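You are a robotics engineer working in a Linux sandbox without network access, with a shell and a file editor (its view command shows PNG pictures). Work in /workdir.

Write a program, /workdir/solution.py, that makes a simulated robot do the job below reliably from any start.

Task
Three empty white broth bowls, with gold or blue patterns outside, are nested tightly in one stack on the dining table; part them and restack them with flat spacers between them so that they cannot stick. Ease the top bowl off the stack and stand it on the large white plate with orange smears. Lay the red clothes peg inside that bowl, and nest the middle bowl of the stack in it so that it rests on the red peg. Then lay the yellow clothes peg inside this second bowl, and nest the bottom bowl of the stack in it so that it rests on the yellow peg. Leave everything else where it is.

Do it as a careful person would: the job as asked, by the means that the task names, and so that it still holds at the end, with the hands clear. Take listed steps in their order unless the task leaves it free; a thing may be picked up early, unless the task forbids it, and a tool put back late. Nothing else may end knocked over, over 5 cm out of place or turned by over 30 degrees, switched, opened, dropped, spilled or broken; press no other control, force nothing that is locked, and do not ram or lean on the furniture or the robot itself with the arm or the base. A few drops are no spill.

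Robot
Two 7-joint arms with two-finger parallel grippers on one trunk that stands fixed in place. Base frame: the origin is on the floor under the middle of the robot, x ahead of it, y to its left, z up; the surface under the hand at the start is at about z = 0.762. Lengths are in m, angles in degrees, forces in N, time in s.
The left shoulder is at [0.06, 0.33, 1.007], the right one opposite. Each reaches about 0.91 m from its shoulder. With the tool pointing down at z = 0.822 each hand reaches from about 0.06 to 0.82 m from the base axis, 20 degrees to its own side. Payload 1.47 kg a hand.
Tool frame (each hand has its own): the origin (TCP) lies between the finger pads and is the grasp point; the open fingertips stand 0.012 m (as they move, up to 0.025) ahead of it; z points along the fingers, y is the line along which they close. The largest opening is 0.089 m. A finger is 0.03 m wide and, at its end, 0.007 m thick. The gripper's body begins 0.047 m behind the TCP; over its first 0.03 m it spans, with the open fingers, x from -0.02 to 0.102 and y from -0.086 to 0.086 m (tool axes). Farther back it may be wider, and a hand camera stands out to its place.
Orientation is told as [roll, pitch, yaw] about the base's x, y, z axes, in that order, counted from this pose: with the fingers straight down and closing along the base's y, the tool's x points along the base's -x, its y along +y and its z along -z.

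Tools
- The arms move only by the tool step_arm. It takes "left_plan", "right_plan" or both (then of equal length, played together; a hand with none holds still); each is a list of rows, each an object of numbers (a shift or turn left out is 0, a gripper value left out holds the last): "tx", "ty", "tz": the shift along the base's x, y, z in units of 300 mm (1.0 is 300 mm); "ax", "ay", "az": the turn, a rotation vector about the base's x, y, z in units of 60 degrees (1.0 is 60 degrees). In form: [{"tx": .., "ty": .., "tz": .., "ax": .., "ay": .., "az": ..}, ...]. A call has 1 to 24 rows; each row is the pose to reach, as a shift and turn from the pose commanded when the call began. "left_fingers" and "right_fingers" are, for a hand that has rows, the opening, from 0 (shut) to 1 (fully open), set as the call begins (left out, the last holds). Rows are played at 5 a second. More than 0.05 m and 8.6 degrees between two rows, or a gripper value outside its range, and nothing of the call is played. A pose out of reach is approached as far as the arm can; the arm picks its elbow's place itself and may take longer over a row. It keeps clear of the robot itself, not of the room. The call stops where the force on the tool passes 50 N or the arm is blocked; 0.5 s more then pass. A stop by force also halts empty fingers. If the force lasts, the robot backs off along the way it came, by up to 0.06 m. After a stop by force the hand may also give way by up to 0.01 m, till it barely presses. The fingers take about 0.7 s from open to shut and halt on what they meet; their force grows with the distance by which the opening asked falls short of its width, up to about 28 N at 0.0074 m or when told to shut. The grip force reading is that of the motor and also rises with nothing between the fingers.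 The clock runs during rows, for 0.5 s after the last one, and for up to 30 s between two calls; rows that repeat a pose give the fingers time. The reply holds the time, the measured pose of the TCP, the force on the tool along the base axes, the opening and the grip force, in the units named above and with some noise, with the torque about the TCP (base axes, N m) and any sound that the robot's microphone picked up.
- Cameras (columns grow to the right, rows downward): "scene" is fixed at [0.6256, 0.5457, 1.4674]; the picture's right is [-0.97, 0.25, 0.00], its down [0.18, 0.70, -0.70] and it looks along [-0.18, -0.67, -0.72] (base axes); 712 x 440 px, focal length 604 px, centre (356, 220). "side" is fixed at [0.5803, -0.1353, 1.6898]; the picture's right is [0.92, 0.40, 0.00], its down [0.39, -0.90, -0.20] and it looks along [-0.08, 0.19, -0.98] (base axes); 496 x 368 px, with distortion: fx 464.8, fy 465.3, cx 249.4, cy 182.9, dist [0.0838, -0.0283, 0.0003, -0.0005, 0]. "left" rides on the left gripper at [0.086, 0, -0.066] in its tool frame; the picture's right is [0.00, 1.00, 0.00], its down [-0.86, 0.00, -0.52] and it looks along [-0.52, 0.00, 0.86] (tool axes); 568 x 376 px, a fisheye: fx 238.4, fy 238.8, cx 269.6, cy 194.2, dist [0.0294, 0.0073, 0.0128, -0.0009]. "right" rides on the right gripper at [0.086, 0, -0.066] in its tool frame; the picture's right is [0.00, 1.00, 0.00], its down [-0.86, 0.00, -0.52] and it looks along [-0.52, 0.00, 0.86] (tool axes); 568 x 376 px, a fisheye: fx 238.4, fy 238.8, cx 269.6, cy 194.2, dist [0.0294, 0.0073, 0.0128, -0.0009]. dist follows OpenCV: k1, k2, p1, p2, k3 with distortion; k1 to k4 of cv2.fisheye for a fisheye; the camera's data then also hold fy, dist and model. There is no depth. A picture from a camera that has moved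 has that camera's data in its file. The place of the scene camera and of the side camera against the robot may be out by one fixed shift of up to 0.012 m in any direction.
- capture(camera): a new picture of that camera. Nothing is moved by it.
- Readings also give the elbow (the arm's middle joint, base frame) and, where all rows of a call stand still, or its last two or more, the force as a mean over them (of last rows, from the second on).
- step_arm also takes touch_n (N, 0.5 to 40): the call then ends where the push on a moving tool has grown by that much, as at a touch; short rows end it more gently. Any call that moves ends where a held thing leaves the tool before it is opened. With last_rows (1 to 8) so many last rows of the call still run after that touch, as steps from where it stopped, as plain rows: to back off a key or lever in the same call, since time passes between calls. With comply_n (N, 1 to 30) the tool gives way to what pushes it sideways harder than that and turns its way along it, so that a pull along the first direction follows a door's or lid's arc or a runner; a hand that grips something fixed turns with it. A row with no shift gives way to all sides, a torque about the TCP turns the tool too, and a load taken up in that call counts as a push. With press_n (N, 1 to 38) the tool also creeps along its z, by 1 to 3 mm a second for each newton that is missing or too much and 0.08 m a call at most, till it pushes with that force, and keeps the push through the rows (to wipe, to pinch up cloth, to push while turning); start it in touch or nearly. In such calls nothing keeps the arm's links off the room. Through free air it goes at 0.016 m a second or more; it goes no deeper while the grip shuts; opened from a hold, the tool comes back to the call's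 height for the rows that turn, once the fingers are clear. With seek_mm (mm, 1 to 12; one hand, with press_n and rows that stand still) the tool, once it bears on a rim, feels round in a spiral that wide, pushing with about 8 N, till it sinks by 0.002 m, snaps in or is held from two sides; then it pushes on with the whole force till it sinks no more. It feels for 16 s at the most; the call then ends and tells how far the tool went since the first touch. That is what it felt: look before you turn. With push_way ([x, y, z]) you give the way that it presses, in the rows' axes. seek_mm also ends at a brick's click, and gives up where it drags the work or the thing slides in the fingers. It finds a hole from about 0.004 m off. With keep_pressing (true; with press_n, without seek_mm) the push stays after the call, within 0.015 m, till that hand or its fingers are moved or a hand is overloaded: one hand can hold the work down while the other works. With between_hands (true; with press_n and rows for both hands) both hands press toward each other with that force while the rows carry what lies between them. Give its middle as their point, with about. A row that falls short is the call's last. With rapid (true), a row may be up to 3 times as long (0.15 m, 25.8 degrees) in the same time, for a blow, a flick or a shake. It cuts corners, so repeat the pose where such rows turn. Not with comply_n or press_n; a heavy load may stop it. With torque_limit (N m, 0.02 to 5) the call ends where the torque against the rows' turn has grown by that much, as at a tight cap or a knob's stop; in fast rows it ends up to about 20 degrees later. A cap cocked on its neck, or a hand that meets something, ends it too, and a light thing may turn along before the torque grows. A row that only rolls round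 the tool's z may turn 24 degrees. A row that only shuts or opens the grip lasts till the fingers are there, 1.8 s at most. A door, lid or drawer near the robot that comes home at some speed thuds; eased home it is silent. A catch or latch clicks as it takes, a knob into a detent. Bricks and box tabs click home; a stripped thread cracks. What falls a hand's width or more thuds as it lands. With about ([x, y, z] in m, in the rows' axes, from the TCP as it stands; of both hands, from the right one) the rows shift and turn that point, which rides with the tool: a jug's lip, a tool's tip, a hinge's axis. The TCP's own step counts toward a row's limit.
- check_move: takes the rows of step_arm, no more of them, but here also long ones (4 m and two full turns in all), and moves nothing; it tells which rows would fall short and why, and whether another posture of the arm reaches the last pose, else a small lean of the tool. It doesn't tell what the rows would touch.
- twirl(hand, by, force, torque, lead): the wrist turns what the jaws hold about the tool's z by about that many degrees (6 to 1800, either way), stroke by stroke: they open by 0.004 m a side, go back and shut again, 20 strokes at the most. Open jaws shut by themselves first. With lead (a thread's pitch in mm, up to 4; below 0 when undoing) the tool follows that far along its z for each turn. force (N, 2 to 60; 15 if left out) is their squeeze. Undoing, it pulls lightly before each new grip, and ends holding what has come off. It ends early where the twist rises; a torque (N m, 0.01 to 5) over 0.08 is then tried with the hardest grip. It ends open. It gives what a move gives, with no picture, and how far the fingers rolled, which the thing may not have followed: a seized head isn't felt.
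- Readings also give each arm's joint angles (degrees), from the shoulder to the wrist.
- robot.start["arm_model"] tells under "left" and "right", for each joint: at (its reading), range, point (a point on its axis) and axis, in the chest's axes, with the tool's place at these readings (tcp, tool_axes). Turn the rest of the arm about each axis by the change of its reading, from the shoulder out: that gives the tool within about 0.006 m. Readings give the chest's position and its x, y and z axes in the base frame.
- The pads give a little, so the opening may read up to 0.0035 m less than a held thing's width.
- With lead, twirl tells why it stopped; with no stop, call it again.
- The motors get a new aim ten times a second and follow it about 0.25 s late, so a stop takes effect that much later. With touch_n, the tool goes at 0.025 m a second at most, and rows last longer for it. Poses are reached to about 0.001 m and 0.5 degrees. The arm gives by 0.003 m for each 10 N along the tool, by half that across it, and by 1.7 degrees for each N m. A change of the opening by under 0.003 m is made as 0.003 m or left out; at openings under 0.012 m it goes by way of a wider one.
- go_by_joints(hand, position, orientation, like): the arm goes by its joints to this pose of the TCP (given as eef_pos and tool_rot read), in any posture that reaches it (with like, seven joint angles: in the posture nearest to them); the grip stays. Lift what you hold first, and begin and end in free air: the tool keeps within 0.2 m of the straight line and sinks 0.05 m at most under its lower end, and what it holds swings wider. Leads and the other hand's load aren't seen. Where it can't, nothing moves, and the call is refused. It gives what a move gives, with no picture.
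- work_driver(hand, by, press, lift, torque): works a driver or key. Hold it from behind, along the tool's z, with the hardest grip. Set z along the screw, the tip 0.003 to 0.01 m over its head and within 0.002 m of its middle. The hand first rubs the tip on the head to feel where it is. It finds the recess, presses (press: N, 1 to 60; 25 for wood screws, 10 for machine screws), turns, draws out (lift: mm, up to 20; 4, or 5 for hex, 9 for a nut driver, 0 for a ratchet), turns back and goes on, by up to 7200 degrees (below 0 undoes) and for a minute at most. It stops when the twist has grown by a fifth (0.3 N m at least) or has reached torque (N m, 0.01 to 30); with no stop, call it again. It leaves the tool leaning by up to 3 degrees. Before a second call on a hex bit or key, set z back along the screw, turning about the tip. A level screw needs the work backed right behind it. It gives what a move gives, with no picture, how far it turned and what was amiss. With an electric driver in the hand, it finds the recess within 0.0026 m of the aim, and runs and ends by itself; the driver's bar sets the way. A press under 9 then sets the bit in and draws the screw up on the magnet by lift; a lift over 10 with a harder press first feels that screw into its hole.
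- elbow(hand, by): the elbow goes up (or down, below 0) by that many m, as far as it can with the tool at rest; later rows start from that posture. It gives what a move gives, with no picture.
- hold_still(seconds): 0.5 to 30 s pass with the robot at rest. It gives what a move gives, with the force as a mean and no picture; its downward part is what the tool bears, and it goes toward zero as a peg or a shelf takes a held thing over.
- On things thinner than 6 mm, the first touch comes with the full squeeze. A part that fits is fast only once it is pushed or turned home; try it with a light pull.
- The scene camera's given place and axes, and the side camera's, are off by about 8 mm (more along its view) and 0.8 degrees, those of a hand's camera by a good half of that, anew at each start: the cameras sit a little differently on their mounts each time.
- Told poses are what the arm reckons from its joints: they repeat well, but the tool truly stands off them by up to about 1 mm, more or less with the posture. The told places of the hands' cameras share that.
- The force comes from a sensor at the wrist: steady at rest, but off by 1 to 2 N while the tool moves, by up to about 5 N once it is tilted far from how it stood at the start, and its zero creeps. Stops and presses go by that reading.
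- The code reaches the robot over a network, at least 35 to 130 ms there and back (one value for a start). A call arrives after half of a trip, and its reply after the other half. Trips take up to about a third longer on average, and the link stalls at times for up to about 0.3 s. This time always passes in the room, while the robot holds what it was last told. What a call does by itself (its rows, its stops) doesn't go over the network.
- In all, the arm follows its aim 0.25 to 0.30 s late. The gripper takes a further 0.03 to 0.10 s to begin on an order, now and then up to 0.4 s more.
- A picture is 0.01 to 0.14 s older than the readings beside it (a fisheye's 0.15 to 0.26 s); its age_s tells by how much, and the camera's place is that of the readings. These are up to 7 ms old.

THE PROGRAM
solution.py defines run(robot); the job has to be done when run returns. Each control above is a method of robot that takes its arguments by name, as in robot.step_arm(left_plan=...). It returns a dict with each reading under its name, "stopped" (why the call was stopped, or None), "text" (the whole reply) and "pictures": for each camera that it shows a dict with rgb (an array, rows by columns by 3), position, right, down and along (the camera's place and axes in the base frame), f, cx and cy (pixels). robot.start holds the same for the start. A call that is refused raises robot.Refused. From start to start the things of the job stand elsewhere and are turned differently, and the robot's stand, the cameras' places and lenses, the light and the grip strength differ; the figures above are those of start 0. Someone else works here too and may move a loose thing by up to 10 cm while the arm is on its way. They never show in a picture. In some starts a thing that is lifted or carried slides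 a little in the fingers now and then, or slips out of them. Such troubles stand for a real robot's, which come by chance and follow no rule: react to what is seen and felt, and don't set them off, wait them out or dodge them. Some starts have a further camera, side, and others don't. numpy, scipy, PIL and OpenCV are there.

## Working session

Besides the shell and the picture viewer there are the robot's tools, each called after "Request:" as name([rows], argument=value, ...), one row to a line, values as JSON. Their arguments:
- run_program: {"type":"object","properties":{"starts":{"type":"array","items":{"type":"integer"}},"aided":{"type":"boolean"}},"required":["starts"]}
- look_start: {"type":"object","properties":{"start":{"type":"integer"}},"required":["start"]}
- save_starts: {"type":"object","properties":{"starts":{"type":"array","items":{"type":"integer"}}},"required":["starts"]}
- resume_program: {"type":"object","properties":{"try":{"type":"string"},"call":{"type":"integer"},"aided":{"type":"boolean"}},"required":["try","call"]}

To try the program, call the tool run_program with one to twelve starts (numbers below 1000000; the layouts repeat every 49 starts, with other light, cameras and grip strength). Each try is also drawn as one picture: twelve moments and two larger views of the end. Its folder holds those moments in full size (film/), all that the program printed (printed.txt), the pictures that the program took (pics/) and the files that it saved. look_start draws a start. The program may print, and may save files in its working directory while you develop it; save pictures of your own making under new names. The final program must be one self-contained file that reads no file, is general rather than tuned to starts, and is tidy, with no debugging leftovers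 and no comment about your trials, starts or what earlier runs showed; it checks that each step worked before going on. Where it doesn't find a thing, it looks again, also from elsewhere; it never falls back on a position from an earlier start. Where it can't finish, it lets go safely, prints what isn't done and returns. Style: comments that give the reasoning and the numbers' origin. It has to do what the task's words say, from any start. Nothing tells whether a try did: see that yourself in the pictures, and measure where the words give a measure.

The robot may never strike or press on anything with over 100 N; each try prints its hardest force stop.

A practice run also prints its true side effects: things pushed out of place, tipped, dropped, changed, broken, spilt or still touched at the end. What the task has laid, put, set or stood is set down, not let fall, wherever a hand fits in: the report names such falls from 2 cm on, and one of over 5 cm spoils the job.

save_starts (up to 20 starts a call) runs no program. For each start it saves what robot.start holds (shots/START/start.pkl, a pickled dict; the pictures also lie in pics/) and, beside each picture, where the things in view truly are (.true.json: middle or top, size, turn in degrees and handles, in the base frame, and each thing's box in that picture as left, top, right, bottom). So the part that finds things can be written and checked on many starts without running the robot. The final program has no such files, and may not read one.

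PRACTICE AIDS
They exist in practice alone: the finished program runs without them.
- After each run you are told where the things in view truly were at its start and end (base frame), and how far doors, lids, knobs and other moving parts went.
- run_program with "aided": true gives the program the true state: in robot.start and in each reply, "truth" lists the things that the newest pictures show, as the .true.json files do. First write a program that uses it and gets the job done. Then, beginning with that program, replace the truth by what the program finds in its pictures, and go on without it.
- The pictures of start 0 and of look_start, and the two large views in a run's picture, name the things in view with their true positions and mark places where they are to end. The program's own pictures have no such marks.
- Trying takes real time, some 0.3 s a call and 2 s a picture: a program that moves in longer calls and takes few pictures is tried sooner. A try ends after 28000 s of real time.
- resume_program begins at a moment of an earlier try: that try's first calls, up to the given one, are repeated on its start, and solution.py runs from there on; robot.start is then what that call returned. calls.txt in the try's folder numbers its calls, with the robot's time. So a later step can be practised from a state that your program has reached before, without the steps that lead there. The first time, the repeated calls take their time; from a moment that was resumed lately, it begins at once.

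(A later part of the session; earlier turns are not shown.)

Request:
run_program(starts=[1,10,13,20,21,25,27,33,35,42,46,82], aided=true)

```text
start 1: the program ran to its end; ended at 486 s after 274 calls; force stops 0; side effects: none; picture: runs/019_start1/film.png
truly, at the start (base frame, m): broth bowl middle [0.59, -0.12, 0.821], turned -90.0 degrees; plate middle [0.61, 0.105, 0.771], turned -90.0 degrees; clothes peg middle [0.88, 0.259, 0.766], turned 2.0 degrees; broth bowl middle [0.59, -0.12, 0.81], turned -90.0 degrees; clothes peg middle [0.48, 0.01, 0.766], turned -90.0 degrees; broth bowl middle [0.59, -0.12, 0.798], turned -90.0 degrees; remote power button middle [0.586, -0.28, 0.781], slid to -0.0 (shut 0.0, open 0.002); remote channel button middle [0.605, -0.316, 0.781], slid to -0.0 (shut 0.0, open 0.002); remote number one button middle [0.62, -0.348, 0.781], slid to -0.0 (shut 0.0, open 0.002); remote control middle [0.615, -0.335, 0.77], turned 28.0 degrees; remote number two button middle [0.63, -0.367, 0.781], slid to -0.0 (shut 0.0, open 0.002); remote number three button middle [0.639, -0.386, 0.781], slid to -0.0 (shut 0.0, open 0.002); mug middle [0.753, 0.207, 0.815], turned -80.0 degrees
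truly, at the end (base frame, m): broth bowl middle [0.612, 0.105, 0.802], turned -92.0 degrees; plate middle [0.61, 0.105, 0.771], turned -90.0 degrees; clothes peg middle [0.612, 0.107, 0.784], turned 83.0 degrees; broth bowl middle [0.614, 0.103, 0.824], turned -92.0 degrees; clothes peg middle [0.614, 0.102, 0.806], turned -97.0 degrees; broth bowl middle [0.614, 0.103, 0.846], turned -94.0 degrees; remote channel button middle [0.605, -0.316, 0.781], slid to -0.0 (shut 0.0, open 0.002); remote number one button middle [0.62, -0.348, 0.781], slid to -0.0 (shut 0.0, open 0.002); remote power button middle [0.586, -0.28, 0.781], slid to -0.0 (shut 0.0, open 0.002); remote number two button middle [0.63, -0.367, 0.781], slid to -0.0 (shut 0.0, open 0.002); remote number three button middle [0.639, -0.386, 0.781], slid to -0.0 (shut 0.0, open 0.002); remote control middle [0.615, -0.335, 0.77], turned 28.0 degrees; mug middle [0.753, 0.207, 0.815], turned -80.0 degrees
truly, parts that move: remote power button slides from 0 (shut) to 2 (open) mm: -0 at the start, -0 to -0 on the way, -0 at the end; remote channel button slides from 0 (shut) to 2 (open) mm: -0 at the start, -0 to -0 on the way, -0 at the end; remote number one button slides from 0 (shut) to 2 (open) mm: -0 at the start, -0 to -0 on the way, -0 at the end; remote number two button slides from 0 (shut) to 2 (open) mm: -0 at the start, -0 to -0 on the way, -0 at the end; remote number three button slides from 0 (shut) to 2 (open) mm: -0 at the start, -0 to -0 on the way, -0 at the end
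Done: the three bowls stand on the plate with a peg between each pair.

start 10: the program ran to its end; ended at 698 s after 365 calls; force stops 0; side effects: none; picture: runs/019_start10/film.png
truly, at the start (base frame, m): broth bowl middle [0.59, -0.07, 0.821], turned -90.0 degrees; plate middle [0.61, 0.155, 0.771], turned -90.0 degrees; clothes peg middle [0.874, 0.262, 0.766], turned -155.0 degrees; broth bowl middle [0.59, -0.07, 0.81], turned -90.0 degrees; clothes peg middle [0.48, 0.06, 0.766], turned -90.0 degrees; broth bowl middle [0.59, -0.07, 0.798], turned -90.0 degrees; mug middle [0.753, 0.257, 0.815], turned -80.0 degrees; remote power button middle [0.586, -0.23, 0.781], slid to -0.0 (shut 0.0, open 0.002); remote channel button middle [0.605, -0.266, 0.781], slid to -0.0 (shut 0.0, open 0.002); remote number one button middle [0.62, -0.298, 0.781], slid to -0.0 (shut 0.0, open 0.002); remote control middle [0.615, -0.285, 0.77], turned 28.0 degrees; remote number two button middle [0.63, -0.317, 0.781], slid to -0.0 (shut 0.0, open 0.002); remote number three button middle [0.639, -0.336, 0.781], slid to -0.0 (shut 0.0, open 0.002); saucer middle [0.735, 0.015, 0.771], turned -90.0 degrees
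truly, at the end (base frame, m): broth bowl middle [0.613, 0.154, 0.802], turned -93.0 degrees; plate middle [0.61, 0.155, 0.771], turned -90.0 degrees; clothes peg middle [0.614, 0.155, 0.783], turned -129.0 degrees; broth bowl middle [0.614, 0.155, 0.824], turned -84.0 degrees; clothes peg middle [0.614, 0.154, 0.806], turned -99.0 degrees; broth bowl middle [0.617, 0.155, 0.846], turned -88.0 degrees; remote number one button middle [0.62, -0.298, 0.781], slid to -0.0 (shut 0.0, open 0.002); remote number two button middle [0.63, -0.317, 0.781], slid to -0.0 (shut 0.0, open 0.002); remote number three button middle [0.639, -0.336, 0.781], slid to -0.0 (shut 0.0, open 0.002); remote channel button middle [0.605, -0.266, 0.781], slid to -0.0 (shut 0.0, open 0.002); remote power button middle [0.586, -0.23, 0.781], slid to -0.0 (shut 0.0, open 0.002); remote control middle [0.615, -0.285, 0.77], turned 28.0 degrees; mug middle [0.753, 0.257, 0.815], turned -80.0 degrees
truly, parts that move: remote power button slides from 0 (shut) to 2 (open) mm: -0 at the start, -0 to -0 on the way, -0 at the end; remote channel button slides from 0 (shut) to 2 (open) mm: -0 at the start, -0 to -0 on the way, -0 at the end; remote number one button slides from 0 (shut) to 2 (open) mm: -0 at the start, -0 to -0 on the way, -0 at the end; remote number two button slides from 0 (shut) to 2 (open) mm: -0 at the start, -0 to -0 on the way, -0 at the end; remote number three button slides from 0 (shut) to 2 (open) mm: -0 at the start, -0 to -0 on the way, -0 at the end
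While trying to stand the top bowl on the plate: the bowl slipped out of the fingers.
Done: the three bowls stand on the plate with a peg between each pair.

start 13: the program ran to its end; ended at 411 s after 242 calls; force stops 0; side effects: none; picture: runs/019_start13/film.png
truly, at the start (base frame, m): broth bowl middle [0.54, -0.12, 0.821], turned -90.0 degrees; plate middle [0.56, 0.105, 0.771], turned -90.0 degrees; clothes peg middle [0.714, 0.078, 0.766], turned 65.0 degrees; broth bowl middle [0.54, -0.12, 0.81], turned -90.0 degrees; clothes peg middle [0.43, 0.01, 0.766], turned -90.0 degrees; broth bowl middle [0.54, -0.12, 0.798], turned -90.0 degrees; mug middle [0.703, 0.207, 0.815], turned -80.0 degrees; remote power button middle [0.536, -0.28, 0.781], slid to -0.0 (shut 0.0, open 0.002); saucer middle [0.685, -0.035, 0.771], turned -90.0 degrees; remote channel button middle [0.555, -0.316, 0.781], slid to -0.0 (shut 0.0, open 0.002); remote number one button middle [0.57, -0.348, 0.781], slid to -0.0 (shut 0.0, open 0.002); remote control middle [0.565, -0.335, 0.77], turned 28.0 degrees; remote number two button middle [0.58, -0.367, 0.781], slid to -0.0 (shut 0.0, open 0.002); remote number three button middle [0.59, -0.385, 0.781], slid to -0.0 (shut 0.0, open 0.002)
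truly, at the end (base frame, m): broth bowl middle [0.562, 0.105, 0.802], turned -91.0 degrees; plate middle [0.56, 0.105, 0.771], turned -90.0 degrees; clothes peg middle [0.563, 0.105, 0.784], turned 66.0 degrees; broth bowl middle [0.564, 0.107, 0.825], turned -90.0 degrees; clothes peg middle [0.564, 0.106, 0.806], turned -97.0 degrees; broth bowl middle [0.565, 0.11, 0.847], turned -89.0 degrees; remote number one button middle [0.57, -0.348, 0.781], slid to -0.0 (shut 0.0, open 0.002); remote channel button middle [0.555, -0.316, 0.781], slid to -0.0 (shut 0.0, open 0.002); remote number two button middle [0.58, -0.367, 0.781], slid to -0.0 (shut 0.0, open 0.002); remote number three button middle [0.59, -0.385, 0.781], slid to -0.0 (shut 0.0, open 0.002); remote power button middle [0.536, -0.28, 0.781], slid to -0.0 (shut 0.0, open 0.002); remote control middle [0.565, -0.335, 0.77], turned 28.0 degrees; mug middle [0.703, 0.207, 0.815], turned -80.0 degrees
truly, parts that move: remote power button slides from 0 (shut) to 2 (open) mm: -0 at the start, -0 to -0 on the way, -0 at the end; remote channel button slides from 0 (shut) to 2 (open) mm: -0 at the start, -0 to -0 on the way, -0 at the end; remote number one button slides from 0 (shut) to 2 (open) mm: -0 at the start, -0 to -0 on the way, -0 at the end; remote number two button slides from 0 (shut) to 2 (open) mm: -0 at the start, -0 to -0 on the way, -0 at the end; remote number three button slides from 0 (shut) to 2 (open) mm: -0 at the start, -0 to -0 on the way, -0 at the end
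Done: the three bowls stand on the plate with a peg between each pair.

start 20: the program ran to its end; ended at 697 s after 342 calls; force stops 0; side effects: none; picture: runs/019_start20/film.png
truly, at the start (base frame, m): broth bowl middle [0.59, -0.12, 0.821], turned -90.0 degrees; plate middle [0.61, 0.105, 0.771], turned -90.0 degrees; clothes peg middle [0.859, 0.177, 0.766], turned 66.0 degrees; broth bowl middle [0.59, -0.12, 0.81], turned -90.0 degrees; clothes peg middle [0.484, 0.021, 0.766], turned -175.0 degrees; broth bowl middle [0.59, -0.12, 0.798], turned -90.0 degrees; mug middle [0.753, 0.207, 0.815], turned -80.0 degrees; remote channel button middle [0.605, -0.316, 0.781], slid to -0.0 (shut 0.0, open 0.002); remote control middle [0.615, -0.335, 0.77], turned 28.0 degrees
truly, at the end (base frame, m): broth bowl middle [0.611, 0.103, 0.802], turned -91.0 degrees; plate middle [0.61, 0.105, 0.771], turned -90.0 degrees; clothes peg middle [0.612, 0.103, 0.784], turned 92.0 degrees; broth bowl middle [0.613, 0.104, 0.824], turned -91.0 degrees; clothes peg middle [0.613, 0.106, 0.806], turned 178.0 degrees; broth bowl middle [0.615, 0.105, 0.846], turned -91.0 degrees; remote channel button middle [0.605, -0.316, 0.781], slid to -0.0 (shut 0.0, open 0.002); remote number one button middle [0.62, -0.348, 0.781], slid to -0.0 (shut 0.0, open 0.002); remote number two button middle [0.63, -0.367, 0.781], slid to -0.0 (shut 0.0, open 0.002); remote number three button middle [0.639, -0.386, 0.781], slid to -0.0 (shut 0.0, open 0.002); remote control middle [0.615, -0.335, 0.77], turned 28.0 degrees; mug middle [0.753, 0.207, 0.815], turned -80.0 degrees
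truly, parts that move: remote channel button slides from 0 (shut) to 2 (open) mm: -0 at the start, -0 to -0 on the way, -0 at the end; remote number one button slides from 0 (shut) to 2 (open) mm: -0 at the start, -0 to -0 on the way, -0 at the end; remote number two button slides from 0 (shut) to 2 (open) mm: -0 at the start, -0 to -0 on the way, -0 at the end; remote number three button slides from 0 (shut) to 2 (open) mm: -0 at the start, -0 to -0 on the way, -0 at the end; remote power button slides from 0 (shut) to 2 (open) mm: -0 at the start, -0 to -0 on the way, -0 at the end
Done: the three bowls stand on the plate with a peg between each pair.

start 21: the program ran to its end; ended at 405 s after 248 calls; force stops 0; side effects: none; picture: runs/019_start21/film.png
truly, at the start (base frame, m): broth bowl middle [0.59, -0.12, 0.821], turned -90.0 degrees; plate middle [0.61, 0.105, 0.771], turned -90.0 degrees; clothes peg middle [0.775, 0.066, 0.766], turned -98.0 degrees; broth bowl middle [0.59, -0.12, 0.81], turned -90.0 degrees; clothes peg middle [0.48, 0.01, 0.766], turned -90.0 degrees; broth bowl middle [0.59, -0.12, 0.798], turned -90.0 degrees; remote power button middle [0.586, -0.28, 0.781], slid to -0.0 (shut 0.0, open 0.002); remote channel button middle [0.605, -0.316, 0.781], slid to -0.0 (shut 0.0, open 0.002); remote number one button middle [0.62, -0.348, 0.781], slid to -0.0 (shut 0.0, open 0.002); remote control middle [0.615, -0.335, 0.77], turned 28.0 degrees; remote number two button middle [0.63, -0.367, 0.781], slid to -0.0 (shut 0.0, open 0.002); remote number three button middle [0.639, -0.386, 0.781], slid to -0.0 (shut 0.0, open 0.002)
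truly, at the end (base frame, m): broth bowl middle [0.614, 0.105, 0.802], turned -92.0 degrees; plate middle [0.61, 0.105, 0.771], turned -90.0 degrees; clothes peg middle [0.611, 0.106, 0.782], turned -99.0 degrees; broth bowl middle [0.612, 0.106, 0.823], turned -93.0 degrees; clothes peg middle [0.614, 0.106, 0.803], turned -117.0 degrees; broth bowl middle [0.62, 0.104, 0.844], turned -89.0 degrees; remote channel button middle [0.605, -0.316, 0.781], slid to -0.0 (shut 0.0, open 0.002); remote number one button middle [0.62, -0.348, 0.781], slid to -0.0 (shut 0.0, open 0.002); remote power button middle [0.586, -0.28, 0.781], slid to -0.0 (shut 0.0, open 0.002); remote number two button middle [0.63, -0.367, 0.781], slid to -0.0 (shut 0.0, open 0.002); remote number three button middle [0.639, -0.386, 0.781], slid to -0.0 (shut 0.0, open 0.002); remote control middle [0.615, -0.335, 0.77], turned 28.0 degrees; mug middle [0.753, 0.207, 0.815], turned -80.0 degrees
truly, parts that move: remote power button slides from 0 (shut) to 2 (open) mm: -0 at the start, -0 to -0 on the way, -0 at the end; remote channel button slides from 0 (shut) to 2 (open) mm: -0 at the start, -0 to -0 on the way, -0 at the end; remote number one button slides from 0 (shut) to 2 (open) mm: -0 at the start, -0 to -0 on the way, -0 at the end; remote number two button slides from 0 (shut) to 2 (open) mm: -0 at the start, -0 to -0 on the way, -0 at the end; remote number three button slides from 0 (shut) to 2 (open) mm: -0 at the start, -0 to -0 on the way, -0 at the end
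Done: the three bowls stand on the plate with a peg between each pair.

start 25: the program ran to its end; ended at 791 s after 424 calls; force stops 0; side effects: none; picture: runs/019_start25/film.png
truly, at the start (base frame, m): broth bowl middle [0.59, -0.12, 0.821], turned -90.0 degrees; plate middle [0.61, 0.105, 0.771], turned -90.0 degrees; clothes peg middle [0.862, 0.172, 0.766], turned 86.0 degrees; broth bowl middle [0.59, -0.12, 0.81], turned -90.0 degrees; clothes peg middle [0.471, -0.045, 0.766], turned 177.0 degrees; broth bowl middle [0.59, -0.12, 0.798], turned -90.0 degrees; remote power button middle [0.586, -0.28, 0.781], slid to -0.0 (shut 0.0, open 0.002); remote channel button middle [0.605, -0.316, 0.781], slid to -0.0 (shut 0.0, open 0.002); remote number one button middle [0.62, -0.348, 0.781], slid to -0.0 (shut 0.0, open 0.002); remote control middle [0.615, -0.335, 0.77], turned 28.0 degrees; remote number two button middle [0.63, -0.367, 0.781], slid to -0.0 (shut 0.0, open 0.002); remote number three button middle [0.64, -0.385, 0.781], slid to -0.0 (shut 0.0, open 0.002); mug middle [0.753, 0.207, 0.815], turned -80.0 degrees; saucer middle [0.735, -0.035, 0.771], turned -90.0 degrees; teaspoon middle [0.78, -0.119, 0.765], turned -20.0 degrees
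truly, at the end (base frame, m): broth bowl middle [0.61, 0.105, 0.802], turned -128.0 degrees; plate middle [0.61, 0.105, 0.771], turned -90.0 degrees; clothes peg middle [0.61, 0.105, 0.784], turned 121.0 degrees; broth bowl middle [0.612, 0.104, 0.824], turned -89.0 degrees; clothes peg middle [0.613, 0.103, 0.805], turned -53.0 degrees; broth bowl middle [0.614, 0.102, 0.846], turned -54.0 degrees; remote channel button middle [0.605, -0.316, 0.781], slid to -0.0 (shut 0.0, open 0.002); remote number one button middle [0.62, -0.348, 0.781], slid to -0.0 (shut 0.0, open 0.002); remote power button middle [0.586, -0.28, 0.781], slid to -0.0 (shut 0.0, open 0.002); remote number two button middle [0.63, -0.367, 0.781], slid to -0.0 (shut 0.0, open 0.002); remote number three button middle [0.64, -0.385, 0.781], slid to -0.0 (shut 0.0, open 0.002); remote control middle [0.615, -0.335, 0.77], turned 28.0 degrees; mug middle [0.753, 0.207, 0.815], turned -80.0 degrees
truly, parts that move: remote power button slides from 0 (shut) to 2 (open) mm: -0 at the start, -0 to -0 on the way, -0 at the end; remote channel button slides from 0 (shut) to 2 (open) mm: -0 at the start, -0 to -0 on the way, -0 at the end; remote number one button slides from 0 (shut) to 2 (open) mm: -0 at the start, -0 to -0 on the way, -0 at the end; remote number two button slides from 0 (shut) to 2 (open) mm: -0 at the start, -0 to -0 on the way, -0 at the end; remote number three button slides from 0 (shut) to 2 (open) mm: -0 at the start, -0 to -0 on the way, -0 at the end
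While trying to stand the top bowl on the plate: the right hand didn't get where it was sent (stopped in row 4 (right hand): the held thing left the tool; the commanded pose is now the measured one).
While trying to lay the yellow peg in the second bowl: the left hand didn't get where it was sent (stopped in row 8 (left hand): the force on the tool changed by as much as was asked; the commanded pose now lies on the row's line, as far along as the tool got).
Done: the three bowls stand on the plate with a peg between each pair.

start 27: the program ran to its end; ended at 598 s after 326 calls; force stops 0; side effects: none; picture: runs/019_start27/film.png
truly, at the start (base frame, m): broth bowl middle [0.59, -0.12, 0.821], turned -90.0 degrees; plate middle [0.61, 0.105, 0.771], turned -90.0 degrees; clothes peg middle [0.918, 0.19, 0.766], turned 170.0 degrees; broth bowl middle [0.59, -0.12, 0.81], turned -90.0 degrees; clothes peg middle [0.47, -0.015, 0.766], turned 155.0 degrees; broth bowl middle [0.59, -0.12, 0.798], turned -90.0 degrees; remote channel button middle [0.605, -0.316, 0.781], slid to -0.0 (shut 0.0, open 0.002); remote control middle [0.615, -0.335, 0.77], turned 28.0 degrees
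truly, at the end (base frame, m): broth bowl middle [0.612, 0.105, 0.802], turned -90.0 degrees; plate middle [0.61, 0.105, 0.771], turned -90.0 degrees; clothes peg middle [0.613, 0.107, 0.784], turned -129.0 degrees; broth bowl middle [0.612, 0.104, 0.824], turned -89.0 degrees; clothes peg middle [0.611, 0.102, 0.804], turned 176.0 degrees; broth bowl middle [0.611, 0.102, 0.845], turned -89.0 degrees; remote channel button middle [0.605, -0.316, 0.781], slid to -0.0 (shut 0.0, open 0.002); remote number one button middle [0.62, -0.348, 0.781], slid to -0.0 (shut 0.0, open 0.002); remote power button middle [0.586, -0.28, 0.781], slid to -0.0 (shut 0.0, open 0.002); remote number two button middle [0.63, -0.367, 0.781], slid to -0.0 (shut 0.0, open 0.002); remote number three button middle [0.639, -0.386, 0.781], slid to -0.0 (shut 0.0, open 0.002); remote control middle [0.615, -0.335, 0.77], turned 28.0 degrees; mug middle [0.753, 0.207, 0.815], turned -80.0 degrees
truly, parts that move: remote channel button slides from 0 (shut) to 2 (open) mm: -0 at the start, -0 to -0 on the way, -0 at the end; remote number one button slides from 0 (shut) to 2 (open) mm: -0 at the start, -0 to -0 on the way, -0 at the end; remote number two button slides from 0 (shut) to 2 (open) mm: -0 at the start, -0 to -0 on the way, -0 at the end; remote number three button slides from 0 (shut) to 2 (open) mm: -0 at the start, -0 to -0 on the way, -0 at the end; remote power button slides from 0 (shut) to 2 (open) mm: -0 at the start, -0 to -0 on the way, -0 at the end
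Done: the three bowls stand on the plate with a peg between each pair.

start 33: the program ran to its end; ended at 481 s after 274 calls; force stops 0; side effects: none; picture: runs/019_start33/film.png
truly, at the start (base frame, m): broth bowl middle [0.59, -0.07, 0.821], turned -90.0 degrees; plate middle [0.61, 0.155, 0.771], turned -90.0 degrees; clothes peg middle [0.609, 0.289, 0.766], turned 83.0 degrees; broth bowl middle [0.59, -0.07, 0.81], turned -90.0 degrees; clothes peg middle [0.48, 0.06, 0.766], turned -90.0 degrees; broth bowl middle [0.59, -0.07, 0.798], turned -90.0 degrees; remote power button middle [0.586, -0.23, 0.781], slid to -0.0 (shut 0.0, open 0.002); remote channel button middle [0.605, -0.266, 0.781], slid to -0.0 (shut 0.0, open 0.002); remote number one button middle [0.62, -0.298, 0.781], slid to -0.0 (shut 0.0, open 0.002); remote control middle [0.615, -0.285, 0.77], turned 28.0 degrees; remote number two button middle [0.63, -0.317, 0.781], slid to -0.0 (shut 0.0, open 0.002); remote number three button middle [0.64, -0.335, 0.781], slid to -0.0 (shut 0.0, open 0.002); mug middle [0.753, 0.257, 0.815], turned -80.0 degrees; saucer middle [0.735, 0.015, 0.771], turned -90.0 degrees
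truly, at the end (base frame, m): broth bowl middle [0.611, 0.155, 0.802], turned -92.0 degrees; plate middle [0.61, 0.155, 0.771], turned -90.0 degrees; clothes peg middle [0.612, 0.156, 0.784], turned 86.0 degrees; broth bowl middle [0.612, 0.154, 0.824], turned -90.0 degrees; clothes peg middle [0.612, 0.152, 0.805], turned -89.0 degrees; broth bowl middle [0.612, 0.15, 0.846], turned -91.0 degrees; remote number one button middle [0.62, -0.298, 0.781], slid to -0.0 (shut 0.0, open 0.002); remote number two button middle [0.63, -0.317, 0.781], slid to -0.0 (shut 0.0, open 0.002); remote number three button middle [0.64, -0.335, 0.781], slid to -0.0 (shut 0.0, open 0.002); remote channel button middle [0.605, -0.266, 0.781], slid to -0.0 (shut 0.0, open 0.002); remote control middle [0.615, -0.285, 0.77], turned 28.0 degrees; remote power button middle [0.586, -0.23, 0.781], slid to -0.0 (shut 0.0, open 0.002); mug middle [0.753, 0.257, 0.815], turned -80.0 degrees
truly, parts that move: remote power button slides from 0 (shut) to 2 (open) mm: -0 at the start, -0 to -0 on the way, -0 at the end; remote channel button slides from 0 (shut) to 2 (open) mm: -0 at the start, -0 to -0 on the way, -0 at the end; remote number one button slides from 0 (shut) to 2 (open) mm: -0 at the start, -0 to -0 on the way, -0 at the end; remote number two button slides from 0 (shut) to 2 (open) mm: -0 at the start, -0 to -0 on the way, -0 at the end; remote number three button slides from 0 (shut) to 2 (open) mm: -0 at the start, -0 to -0 on the way, -0 at the end
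Done: the three bowls stand on the plate with a peg between each pair.

start 35: the program ran to its end; ended at 618 s after 342 calls; force stops 0; side effects: none; picture: runs/019_start35/film.png
truly, at the start (base frame, m): broth bowl middle [0.59, -0.12, 0.821], turned -90.0 degrees; plate middle [0.61, 0.105, 0.771], turned -90.0 degrees; clothes peg middle [0.872, 0.234, 0.766], turned -4.0 degrees; broth bowl middle [0.59, -0.12, 0.81], turned -90.0 degrees; clothes peg middle [0.475, -0.011, 0.766], turned -6.0 degrees; broth bowl middle [0.59, -0.12, 0.798], turned -90.0 degrees; remote power button middle [0.586, -0.28, 0.781], slid to -0.0 (shut 0.0, open 0.002); remote channel button middle [0.605, -0.316, 0.781], slid to -0.0 (shut 0.0, open 0.002); remote number one button middle [0.62, -0.348, 0.781], slid to -0.0 (shut 0.0, open 0.002); remote control middle [0.615, -0.335, 0.77], turned 28.0 degrees; remote number two button middle [0.63, -0.367, 0.781], slid to -0.0 (shut 0.0, open 0.002); remote number three button middle [0.639, -0.386, 0.781], slid to -0.0 (shut 0.0, open 0.002); mug middle [0.753, 0.207, 0.815], turned -80.0 degrees; saucer middle [0.735, -0.035, 0.771], turned -90.0 degrees
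truly, at the end (base frame, m): broth bowl middle [0.612, 0.103, 0.802], turned -93.0 degrees; plate middle [0.61, 0.105, 0.771], turned -90.0 degrees; clothes peg middle [0.612, 0.105, 0.783], turned 87.0 degrees; broth bowl middle [0.614, 0.105, 0.824], turned -93.0 degrees; clothes peg middle [0.614, 0.105, 0.806], turned 5.0 degrees; broth bowl middle [0.615, 0.105, 0.846], turned -88.0 degrees; remote channel button middle [0.605, -0.316, 0.781], slid to -0.0 (shut 0.0, open 0.002); remote number one button middle [0.62, -0.348, 0.781], slid to -0.0 (shut 0.0, open 0.002); remote power button middle [0.586, -0.28, 0.781], slid to -0.0 (shut 0.0, open 0.002); remote number two button middle [0.63, -0.367, 0.781], slid to -0.0 (shut 0.0, open 0.002); remote number three button middle [0.639, -0.386, 0.781], slid to -0.0 (shut 0.0, open 0.002); remote control middle [0.615, -0.335, 0.77], turned 28.0 degrees; mug middle [0.753, 0.207, 0.815], turned -80.0 degrees
truly, parts that move: remote power button slides from 0 (shut) to 2 (open) mm: -0 at the start, -0 to -0 on the way, -0 at the end; remote channel button slides from 0 (shut) to 2 (open) mm: -0 at the start, -0 to -0 on the way, -0 at the end; remote number one button slides from 0 (shut) to 2 (open) mm: -0 at the start, -0 to -0 on the way, -0 at the end; remote number two button slides from 0 (shut) to 2 (open) mm: -0 at the start, -0 to -0 on the way, -0 at the end; remote number three button slides from 0 (shut) to 2 (open) mm: -0 at the start, -0 to -0 on the way, -0 at the end
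While trying to nest the middle bowl on the red peg: the load slipped out of the fingers.
Done: the three bowls stand on the plate with a peg between each pair.

start 42: the program ran to its end; ended at 399 s after 242 calls; force stops 0; side effects: none; picture: runs/019_start42/film.png
truly, at the start (base frame, m): broth bowl middle [0.59, -0.12, 0.821], turned -90.0 degrees; plate middle [0.61, 0.105, 0.771], turned -90.0 degrees; clothes peg middle [0.75, 0.1, 0.766], turned -90.0 degrees; broth bowl middle [0.59, -0.12, 0.81], turned -90.0 degrees; clothes peg middle [0.491, 0.062, 0.766], turned 178.0 degrees; broth bowl middle [0.59, -0.12, 0.798], turned -90.0 degrees; remote power button middle [0.586, -0.28, 0.781], slid to -0.0 (shut 0.0, open 0.002); remote channel button middle [0.605, -0.316, 0.781], slid to -0.0 (shut 0.0, open 0.002); remote number one button middle [0.62, -0.348, 0.781], slid to -0.0 (shut 0.0, open 0.002); remote control middle [0.615, -0.335, 0.77], turned 28.0 degrees; remote number two button middle [0.63, -0.367, 0.781], slid to -0.0 (shut 0.0, open 0.002); remote number three button middle [0.639, -0.386, 0.781], slid to -0.0 (shut 0.0, open 0.002); mug middle [0.753, 0.207, 0.815], turned -80.0 degrees; saucer middle [0.735, -0.035, 0.771], turned -90.0 degrees; teaspoon middle [0.78, -0.119, 0.765], turned -20.0 degrees
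truly, at the end (base frame, m): broth bowl middle [0.611, 0.104, 0.802], turned -91.0 degrees; plate middle [0.61, 0.105, 0.771], turned -90.0 degrees; clothes peg middle [0.611, 0.105, 0.783], turned -91.0 degrees; broth bowl middle [0.611, 0.104, 0.824], turned -90.0 degrees; clothes peg middle [0.611, 0.104, 0.805], turned 178.0 degrees; broth bowl middle [0.612, 0.105, 0.846], turned -90.0 degrees; remote channel button middle [0.605, -0.316, 0.781], slid to -0.0 (shut 0.0, open 0.002); remote number one button middle [0.62, -0.348, 0.781], slid to -0.0 (shut 0.0, open 0.002); remote power button middle [0.586, -0.28, 0.781], slid to -0.0 (shut 0.0, open 0.002); remote number two button middle [0.63, -0.367, 0.781], slid to -0.0 (shut 0.0, open 0.002); remote number three button middle [0.639, -0.386, 0.781], slid to -0.0 (shut 0.0, open 0.002); remote control middle [0.615, -0.335, 0.77], turned 28.0 degrees; mug middle [0.753, 0.207, 0.815], turned -80.0 degrees
truly, parts that move: remote power button slides from 0 (shut) to 2 (open) mm: -0 at the start, -0 to -0 on the way, -0 at the end; remote channel button slides from 0 (shut) to 2 (open) mm: -0 at the start, -0 to -0 on the way, -0 at the end; remote number one button slides from 0 (shut) to 2 (open) mm: -0 at the start, -0 to -0 on the way, -0 at the end; remote number two button slides from 0 (shut) to 2 (open) mm: -0 at the start, -0 to -0 on the way, -0 at the end; remote number three button slides from 0 (shut) to 2 (open) mm: -0 at the start, -0 to -0 on the way, -0 at the end
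Done: the three bowls stand on the plate with a peg between each pair.

start 46: the program ran to its end; ended at 606 s after 326 calls; force stops 0; side effects: none; picture: runs/019_start46/film.png
truly, at the start (base frame, m): broth bowl middle [0.59, -0.12, 0.821], turned -90.0 degrees; plate middle [0.61, 0.105, 0.771], turned -90.0 degrees; clothes peg middle [0.854, 0.19, 0.766], turned -9.0 degrees; broth bowl middle [0.59, -0.12, 0.81], turned -90.0 degrees; clothes peg middle [0.483, 0.043, 0.766], turned -172.0 degrees; broth bowl middle [0.59, -0.12, 0.798], turned -90.0 degrees; remote power button middle [0.586, -0.28, 0.781], slid to -0.0 (shut 0.0, open 0.002); remote channel button middle [0.605, -0.316, 0.781], slid to -0.0 (shut 0.0, open 0.002); remote number one button middle [0.62, -0.348, 0.781], slid to -0.0 (shut 0.0, open 0.002); remote control middle [0.615, -0.335, 0.77], turned 28.0 degrees; mug middle [0.753, 0.207, 0.815], turned -80.0 degrees; remote number two button middle [0.63, -0.367, 0.781], slid to -0.0 (shut 0.0, open 0.002); remote number three button middle [0.639, -0.386, 0.781], slid to -0.0 (shut 0.0, open 0.002); saucer middle [0.735, -0.035, 0.771], turned -90.0 degrees
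truly, at the end (base frame, m): broth bowl middle [0.611, 0.104, 0.802], turned -92.0 degrees; plate middle [0.61, 0.105, 0.771], turned -90.0 degrees; clothes peg middle [0.612, 0.105, 0.784], turned 2.0 degrees; broth bowl middle [0.614, 0.105, 0.825], turned -92.0 degrees; clothes peg middle [0.614, 0.105, 0.806], turned 179.0 degrees; broth bowl middle [0.615, 0.104, 0.847], turned -92.0 degrees; remote channel button middle [0.605, -0.316, 0.781], slid to -0.0 (shut 0.0, open 0.002); remote number one button middle [0.62, -0.348, 0.781], slid to -0.0 (shut 0.0, open 0.002); remote power button middle [0.586, -0.28, 0.781], slid to -0.0 (shut 0.0, open 0.002); remote number two button middle [0.63, -0.367, 0.781], slid to -0.0 (shut 0.0, open 0.002); remote number three button middle [0.639, -0.386, 0.781], slid to -0.0 (shut 0.0, open 0.002); remote control middle [0.615, -0.335, 0.77], turned 28.0 degrees; mug middle [0.753, 0.207, 0.815], turned -80.0 degrees
truly, parts that move: remote power button slides from 0 (shut) to 2 (open) mm: -0 at the start, -0 to -0 on the way, -0 at the end; remote channel button slides from 0 (shut) to 2 (open) mm: -0 at the start, -0 to -0 on the way, -0 at the end; remote number one button slides from 0 (shut) to 2 (open) mm: -0 at the start, -0 to -0 on the way, -0 at the end; remote number two button slides from 0 (shut) to 2 (open) mm: -0 at the start, -0 to -0 on the way, -0 at the end; remote number three button slides from 0 (shut) to 2 (open) mm: -0 at the start, -0 to -0 on the way, -0 at the end
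Done: the three bowls stand on the plate with a peg between each pair.

start 82: the program ran to its end; ended at 489 s after 274 calls; force stops 0; side effects: none; picture: runs/019_start82/film.png
truly, at the start (base frame, m): broth bowl middle [0.59, -0.07, 0.821], turned -90.0 degrees; plate middle [0.61, 0.155, 0.771], turned -90.0 degrees; clothes peg middle [0.609, 0.289, 0.766], turned 83.0 degrees; broth bowl middle [0.59, -0.07, 0.81], turned -90.0 degrees; clothes peg middle [0.48, 0.06, 0.766], turned -90.0 degrees; broth bowl middle [0.59, -0.07, 0.798], turned -90.0 degrees; remote power button middle [0.586, -0.23, 0.781], slid to -0.0 (shut 0.0, open 0.002); remote channel button middle [0.605, -0.266, 0.781], slid to -0.0 (shut 0.0, open 0.002); remote control middle [0.615, -0.285, 0.77], turned 28.0 degrees; remote number one button middle [0.62, -0.298, 0.781], slid to -0.0 (shut 0.0, open 0.002); remote number two button middle [0.63, -0.317, 0.781], slid to -0.0 (shut 0.0, open 0.002); remote number three button middle [0.639, -0.336, 0.781], slid to -0.0 (shut 0.0, open 0.002); mug middle [0.753, 0.257, 0.815], turned -80.0 degrees; saucer middle [0.735, 0.015, 0.771], turned -90.0 degrees; teaspoon middle [0.78, -0.069, 0.765], turned -20.0 degrees
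truly, at the end (base frame, m): broth bowl middle [0.612, 0.155, 0.802], turned -92.0 degrees; plate middle [0.61, 0.155, 0.771], turned -90.0 degrees; clothes peg middle [0.612, 0.156, 0.784], turned 71.0 degrees; broth bowl middle [0.613, 0.155, 0.824], turned -91.0 degrees; clothes peg middle [0.613, 0.155, 0.806], turned -57.0 degrees; broth bowl middle [0.614, 0.155, 0.846], turned -90.0 degrees; remote number one button middle [0.62, -0.298, 0.781], slid to -0.0 (shut 0.0, open 0.002); remote number two button middle [0.63, -0.317, 0.781], slid to -0.0 (shut 0.0, open 0.002); remote number three button middle [0.639, -0.336, 0.781], slid to -0.0 (shut 0.0, open 0.002); remote channel button middle [0.605, -0.266, 0.781], slid to -0.0 (shut 0.0, open 0.002); remote power button middle [0.586, -0.23, 0.781], slid to -0.0 (shut 0.0, open 0.002); remote control middle [0.615, -0.285, 0.77], turned 28.0 degrees; mug middle [0.753, 0.257, 0.815], turned -80.0 degrees
truly, parts that move: remote power button slides from 0 (shut) to 2 (open) mm: -0 at the start, -0 to -0 on the way, -0 at the end; remote channel button slides from 0 (shut) to 2 (open) mm: -0 at the start, -0 to -0 on the way, -0 at the end; remote number one button slides from 0 (shut) to 2 (open) mm: -0 at the start, -0 to -0 on the way, -0 at the end; remote number two button slides from 0 (shut) to 2 (open) mm: -0 at the start, -0 to -0 on the way, -0 at the end; remote number three button slides from 0 (shut) to 2 (open) mm: -0 at the start, -0 to -0 on the way, -0 at the end
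Done: the three bowls stand on the plate with a peg between each pair.
```

```bash
cd /workdir; for s in 1 10 13 20 21 25 27 33 35 42 46 82; do echo "== $s"; grep -E "END" runs/019_start$s/log.txt | cut -c1-200;  grep -E "TROUBLE|  ! " runs/019_start$s/log.txt | cut -c1-330; done
```

```text
== 1
 486 END 836s real B[612,105,802]t0y-92 B[614,103,824]t2y-92 B[614,103,846]t1y-94 P[612,107,784]h173t2 P[614,102,806]h173t1 L[610,105,771] M[753,207,815]
== 10
 698 END 1135s real B[613,154,802]t0y-93 B[614,155,824]t0y-84 B[617,155,846]t1y-88 P[614,155,783]h141t0 P[614,154,806]h171t1 L[610,155,771] M[753,257,815]
  61   ! right [592,-152,893] [0.2 0.2 0.1] stopped in row 7 (right hand): the held thing left the tool; the commanded pose is now the measured  [] B[591,-68,821]t1y-91 B[591,-68,810]t0y-91 B[591,-68,798]t0y-91 P[874,262,766]h115t0 P[480,60,766]h0t0 L[610,155,771] M[753,257,815]
  62 TROUBLE the bowl slipped out of the fingers | B[591,-68,821]t1y-91 B[591,-68,810]t0y-91 B[591,-68,798]t0y-91 P[874,262,766]h115t0 P[480,60,766]h0t0 L[610,155,771] M[753,257,815]
== 13
 410 END 779s real B[562,105,802]t0y-91 B[564,107,825]t2y-90 B[565,110,847]t2y-89 P[563,105,784]h156t1 P[564,106,806]h173t2 L[560,105,771] M[703,207,815]
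== 20
 697 END 1223s real B[611,103,802]t0y-91 B[613,104,824]t2y-91 B[615,105,846]t1y-91 P[612,103,784]h2t2 P[613,106,806]h88t1 L[610,105,771] M[753,207,815]
 155   ! left [881,95,976] [-0.1 -0.5  0.8]  ['left hand out of reach, approached as far as the arm can: row 10 (row 10: the arm is stretched; short by 0.021'] B[611,103,802]t0y-91 B[590,-120,810]t0y-90 B[590,-120,798]t0y-90 P[859,169,766]h156t0 P[484,21,766]h95t0 L[610,105,771] M[753,207,815]
 228   ! left [882,103,988] [-0.5 -0.3  0.4]  ['left hand out of reach, approached as far as the arm can: row 10 (row 10: the arm is stretched; short by 0.01 '] B[611,103,802]t0y-91 B[590,-120,810]t0y-90 B[590,-120,798]t0y-90 P[858,168,766]h156t0 P[484,21,766]h95t0 L[610,105,771] M[753,207,815]
== 21
 405 END 740s real B[614,105,802]t0y-92 B[612,106,823]t7y-93 B[620,104,844]t3y-89 P[611,106,782]h171t7 P[614,106,803]h153t3 L[610,105,771] M[753,207,815]
== 25
 790 END 1607s real B[610,105,802]t0y-128 B[612,104,824]t1y-89 B[614,102,846]t2y-54 P[610,105,784]h31t1 P[613,103,805]h37t2 L[610,105,771] M[753,207,815]
  69   ! right [558,34,886] [-0.3 -0.1 -0.4] stopped in row 4 (right hand): the held thing left the tool; the commanded pose is now the measured  [] B[594,82,802]t0y-128 B[590,-119,810]t1y-89 B[590,-119,798]t0y-89 P[862,172,766]h176t0 P[471,-45,766]h87t0 L[610,105,771] M[753,207,815]
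  69 TROUBLE the right hand didn't get where it was sent (stopped in row 4 (right hand): the held thing left the tool; the commanded pose is now the measured one) | B[594,82,802]t0y-128 B[590,-119,810]t1y-89 B[590,-119,798]t0y-89 P[862,172,766]h176t0 P[471,-45,766]h87t0 L[610,105,771] M[753,207,815]
 553   ! left [472,-41,851] [-0.5  0.1  1. ] stopped in row 8 (left hand): the force on the tool changed by as much as was asked; the commanded p [] B[610,104,802]t0y-128 B[612,104,824]t1y-89 B[578,-55,798]t0y-89 P[610,105,784]h30t1 P[471,-45,766]h87t0 L[610,105,771] M[753,207,815]
 553 TROUBLE the left hand didn't get where it was sent (stopped in row 8 (left hand): the force on the tool changed by as much as was asked; the commanded pose now lies on the row's line, as far along as the tool got) | B[610,104,802]t0y-128 B[612,104,824]t1y-89 B[578,-55,798]t0y-89 P[610,105,784]h30t1 P[471,-45,766]h87t0 L[610
== 27
 598 END 1025s real B[612,105,802]t0y-90 B[612,104,824]t3y-89 B[611,102,845]t4y-89 P[613,107,784]h141t3 P[611,102,804]h86t4 L[610,105,771] M[753,207,815]
== 33
 481 END 890s real B[611,155,802]t0y-92 B[612,154,824]t3y-90 B[612,150,846]t4y-91 P[612,156,784]h176t2 P[612,152,805]h1t4 L[610,155,771] M[753,257,815]
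== 35
 618 END 1138s real B[612,103,802]t0y-93 B[614,105,824]t0y-93 B[615,105,846]t1y-88 P[612,105,783]h177t0 P[614,105,806]h95t1 L[610,105,771] M[753,207,815]
 349   ! right [591,-201,938] [ 0.5  0.3 -0.1] stopped in row 5 (right hand): the held thing left the tool; the commanded pose is now the measured  [] B[612,103,802]t0y-93 B[591,-135,820]t20y-92 B[591,-120,798]t0y-92 P[613,104,784]h176t1 P[475,-11,766]h84t0 L[610,105,771] M[753,207,815]
 349 TROUBLE the load slipped out of the fingers | B[612,103,802]t0y-93 B[591,-135,820]t20y-92 B[591,-120,798]t0y-92 P[613,104,784]h176t1 P[475,-11,766]h84t0 L[610,105,771] M[753,207,815]
== 42
 399 END 740s real B[611,104,802]t0y-91 B[611,104,824]t1y-90 B[612,105,846]t1y-90 P[611,105,783]h179t1 P[611,104,805]h88t1 L[610,105,771] M[753,207,815]
== 46
 606 END 1156s real B[611,104,802]t0y-92 B[614,105,825]t2y-92 B[615,104,847]t0y-92 P[612,105,784]h92t1 P[614,105,806]h89t0 L[610,105,771] M[753,207,815]
== 82
 488 END 880s real B[612,155,802]t0y-92 B[613,155,824]t1y-91 B[614,155,846]t1y-90 P[612,156,784]h161t1 P[613,155,806]h33t1 L[610,155,771] M[753,257,815]
```

```bash
cd /workdir && for s in 1 10 13 20 21 25 27 33 35 42 46 82; do echo "== $s"; grep -B2 -A2 overhang runs/019_start$s/log.txt | grep -v "fit #" | grep -v "^--" | sed -E 's/SCENE.*\| //; s/L\[.*//; s/y-?[0-9]+//g' | cut -c1-150 | awk '{printf "%s ", $0} /touch/{getline; print "\n       -> " $0}' | sed -E 's/ +/ /g' | cut -c1-230; done 2>&1 | head -80
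```

```text
== 1
 213 carried z 0.9121 w 0.0141 B[612,105,802]t0 B[590,-120,810]t0 B[590,-120,798]t0 P[610,105,886]h173t4 P[480,10,766]h0t0 overhang -3.0 222 touch 2.1 F [-0.1 -0.1 -0.1] w 0.0141 
 -> 252 B[612,105,802]t0 B[590,-120,810]t0 B[590,-120,798]t0 P[612,106,784]h172t2 P[480,10,766]h0t0 
 365 carried z 0.9039 w 0.0141 B[612,105,802]t0 B[614,103,824]t2 B[592,-119,798]t0 P[613,106,784]h173t2 P[615,102,882]h172t0 overhang -1.0 373 touch 3.5 F [-0.6 0.1 0.5] w 0.0141 
 -> 405 B[612,105,802]t0 B[614,103,824]t2 B[592,-119,798]t0 P[613,106,784]h173t2 P[616,102,806]h172t3 
== 10
 415 carried z 0.9135 w 0.0141 B[613,155,802]t0 B[592,-67,810]t0 B[592,-67,798]t0 P[613,156,889]h142t8 P[480,60,766]h0t0 overhang -1.5 425 touch 1.0 F [-0.2 0. 0.3] w 0.0141 
 -> 455 B[613,154,802]t0 B[592,-67,810]t0 B[592,-67,798]t0 P[613,156,784]h141t2 P[480,60,766]h0t0 
 578 carried z 0.904 w 0.0141 B[613,154,802]t0 B[614,154,824]t0 B[592,-66,798]t0 P[614,155,783]h141t0 P[616,154,881]h172t1 overhang -2.0 586 touch 4.5 F [-0.9 0.1 0.7] w 0.0141 
 -> 616 B[613,154,802]t0 B[614,154,824]t0 B[592,-66,798]t0 P[614,155,783]h141t0 P[617,154,806]h172t4 
== 13
 141 carried z 0.8842 w 0.0141 B[562,105,802]t0 B[540,-120,810]t0 B[540,-120,798]t0 P[562,105,858]h156t2 P[430,10,766]h0t0 overhang -1.5 149 touch 4.5 F [ 0. -0.2 0.4] w 0.0141 
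 -> 179 B[562,105,802]t0 B[540,-120,810]t0 B[540,-120,798]t0 P[562,105,784]h156t3 P[430,10,766]h0t0 
 294 carried z 0.9049 w 0.0141 B[562,105,802]t0 B[563,105,825]t1 B[539,-120,798]t0 P[563,105,784]h156t1 P[566,106,882]h173t0 overhang 2.0 302 touch 2.3 F [-0.3 -0.5 0.9] w 0.0141 
 -> 332 B[562,105,802]t0 B[563,106,825]t1 B[539,-120,798]t0 P[563,105,784]h156t1 P[563,105,806]h172t0 
== 20
 435 carried z 0.8905 w 0.0143 B[611,103,802]t0 B[590,-120,810]t0 B[590,-120,798]t0 P[604,103,863]h6t8 P[484,21,766]h95t0 overhang -5.0 443 touch 0.9 F [-0.7 -0.1 0.4] w 0.0143 
 -> 472 B[611,103,802]t0 B[590,-120,810]t0 B[590,-120,798]t0 P[609,103,784]h5t4 P[484,21,766]h95t0 
 584 carried z 0.9041 w 0.014 B[611,103,802]t0 B[613,103,824]t0 B[589,-121,798]t0 P[612,103,784]h2t0 P[612,101,881]h88t1 overhang -4.0 592 touch 2.9 F [ 0.7 -0.2 0.4] w 0.014 
 -> 621 B[611,103,802]t0 B[613,104,824]t2 B[589,-121,798]t0 P[612,103,784]h2t2 P[612,105,806]h88t1 
== 21
 139 carried z 0.8929 w 0.014 B[613,105,802]t0 B[590,-120,810]t0 B[590,-120,798]t0 P[607,107,872]h172t12 P[480,10,766]h0t0 overhang -1.5 147 touch 1.8 F [-0.9 -0.1 0.8] w 0.014 
 -> 176 B[614,105,802]t0 B[590,-120,810]t0 B[590,-120,798]t0 P[610,106,783]h171t8 P[480,10,766]h0t0 
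 284 carried z 0.9142 w 0.014 B[614,105,802]t0 B[616,105,825]t3 B[593,-120,798]t0 P[610,106,783]h171t7 P[622,103,890]h152t1 overhang -0.5 292 touch 4.7 F [-0.9 0.3 0.4] w 0.014 
 -> 321 B[614,105,802]t0 B[616,105,825]t3 B[593,-120,798]t0 P[611,106,783]h171t6 P[619,104,805]h153t4 
== 25
 424 carried z 0.8863 w 0.0139 B[610,104,802]t0 B[590,-119,810]t1 B[590,-119,798]t0 P[615,107,861]h29t4 P[471,-45,766]h87t0 overhang 6.0 432 touch 2.7 F [-0.4 -0.3 0. ] w 0.0139 
 -> 460 B[610,104,802]t0 B[590,-119,810]t1 B[590,-119,798]t0 P[609,103,784]h29t2 P[471,-45,766]h87t0 
 680 carried z 0.9069 w 0.0139 B[610,104,802]t0 B[612,104,824]t1 B[603,-64,798]t0 P[610,105,784]h30t1 P[613,103,881]h39t4 overhang -0.5 687 touch 4.2 F [-0.9 -0.3 0.3] w 0.0139 
 -> 715 B[610,104,802]t0 B[612,104,824]t1 B[603,-64,798]t0 P[610,105,784]h30t1 P[611,103,806]h39t3 
== 27
 345 carried z 0.9128 w 0.0141 B[612,105,802]t0 B[590,-120,810]t0 B[590,-120,798]t0 P[611,104,886]h139t9 P[470,-15,766]h65t0 overhang 1.0 354 touch 2.1 F [0.5 0.1 0.1] w 0.0141 
 -> 382 B[612,105,802]t0 B[590,-120,810]t0 B[590,-120,798]t0 P[611,107,784]h139t4 P[470,-15,766]h65t0 
 487 carried z 0.9037 w 0.0141 B[612,105,802]t0 B[612,104,824]t2 B[589,-121,798]t0 P[613,107,784]h141t2 P[612,101,881]h86t1 overhang -2.0 495 touch 5.6 F [0.5 0.1 0.7] w 0.0141 
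 -> 523 B[612,105,802]t0 B[612,104,824]t2 B[589,-121,798]t0 P[613,107,784]h141t2 P[611,102,805]h87t5 
== 33
 210 carried z 0.8888 w 0.014 B[611,155,802]t0 B[590,-70,810]t0 B[590,-70,798]t0 P[608,156,863]h173t4 P[480,60,766]h0t0 overhang -2.5 218 touch -0.6 F [-0.7 -0.3 -0.3] w 0.014 
 -> 249 B[611,155,802]t0 B[590,-70,810]t0 B[590,-70,798]t0 P[609,156,784]h173t3 P[480,60,766]h0t0 
 364 carried z 0.908 w 0.014 B[611,155,802]t0 B[611,154,824]t3 B[590,-70,798]t0 P[612,156,784]h175t2 P[614,154,884]h3t5 overhang 2.5 372 touch 1.3 F [-0.9 0.6 0.1] w 0.014 
 -> 403 B[611,155,802]t0 B[612,154,824]t3 B[590,-70,798]t0 P[612,156,784]h176t2 P[611,153,806]h2t2 
== 35
 278 carried z 0.9096 w 0.0139 B[612,103,802]t0 B[590,-120,810]t0 B[590,-120,798]t0 P[610,104,884]h176t4 P[475,-11,766]h84t0 overhang -2.5 287 touch 4.0 F [-0.2 0.1 0.4] w 0.0139 
 -> 316 B[612,103,802]t0 B[590,-120,810]t0 B[590,-120,798]t0 P[613,104,784]h176t1 P[475,-11,766]h84t0 
 492 carried z 0.9037 w 0.0139 B[612,103,802]t0 B[614,104,824]t1 B[594,-121,798]t0 P[613,105,783]h176t0 P[615,105,881]h94t0 overhang 2.5 500 touch 4.0 F [-0.4 0. 0.5] w 0.0139 
 -> 532 B[612,103,802]t0 B[614,104,824]t1 B[594,-121,798]t0 P[613,105,783]h176t0 P[614,104,806]h94t1 
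== 42
 141 carried z 0.8872 w 0.0141 B[611,104,802]t0 B[590,-120,810]t0 B[590,-120,798]t0 P[612,105,862]h0t4 P[491,62,766]h88t0 overhang 1.5 149 touch 3.2 F [0.1 0.1 0.3] w 0.0141 
 -> 177 B[611,104,802]t0 B[590,-120,810]t0 B[590,-120,798]t0 P[611,105,784]h0t1 P[491,62,766]h88t0 
 286 carried z 0.9076 w 0.0141 B[611,104,802]t0 B[611,105,824]t0 B[589,-121,798]t0 P[611,105,783]h179t0 P[612,103,882]h88t4 overhang 0.0 294 touch 2.1 F [0.4 0. 0.8] w 0.0141 
 -> 323 B[611,104,802]t0 B[611,104,824]t1 B[589,-121,798]t0 P[611,105,783]h179t1 P[610,102,806]h88t3 
== 46
 350 carried z 0.9181 w 0.014 B[611,104,802]t0 B[590,-120,810]t0 B[590,-120,798]t0 P[612,105,892]h92t4 P[483,43,766]h98t0 overhang -1.5 360 touch 2.2 F [0.3 0.7 0.2] w 0.014 
 -> 389 B[611,104,802]t0 B[590,-120,810]t0 B[590,-120,798]t0 P[612,105,784]h92t1 P[483,43,766]h98t0 
 494 carried z 0.9084 w 0.0145 B[611,104,802]t0 B[613,105,825]t1 B[591,-120,798]t0 P[612,105,784]h92t0 P[614,105,883]h90t5 overhang -1.5 502 touch 1.8 F [ 0.4 -0.4 -0.1] w 0.0145 
 -> 530 B[611,104,802]t0 B[613,105,825]t1 B[591,-120,798]t0 P[612,105,784]h92t1 P[614,103,806]h90t2 
== 82
 216 carried z 0.8874 w 0.0141 B[612,155,802]t0 B[590,-70,810]t0 B[590,-70,798]t0 P[606,157,861]h164t4 P[480,60,766]h0t0 overhang -5.0 225 touch 2.7 F [-0.8 0. 0.2] w 0.0141 
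 -> 254 B[612,155,802]t0 B[590,-70,810]t0 B[590,-70,798]t0 P[612,156,784]h162t4 P[480,60,766]h0t0 
 368 carried z 0.9041 w 0.0141 B[612,155,802]t0 B[613,155,825]t1 B[590,-69,798]t0 P[612,156,784]h162t1 P[615,155,882]h32t1 overhang 2.0 376 touch 1.7 F [-0.8 0.3 0.8] w 0.0141 
 -> 407 B[612,155,802]t0 B[613,155,825]t1 B[590,-69,798]t0 P[612,155,784]h161t1 P[613,154,806]h32t1 
```

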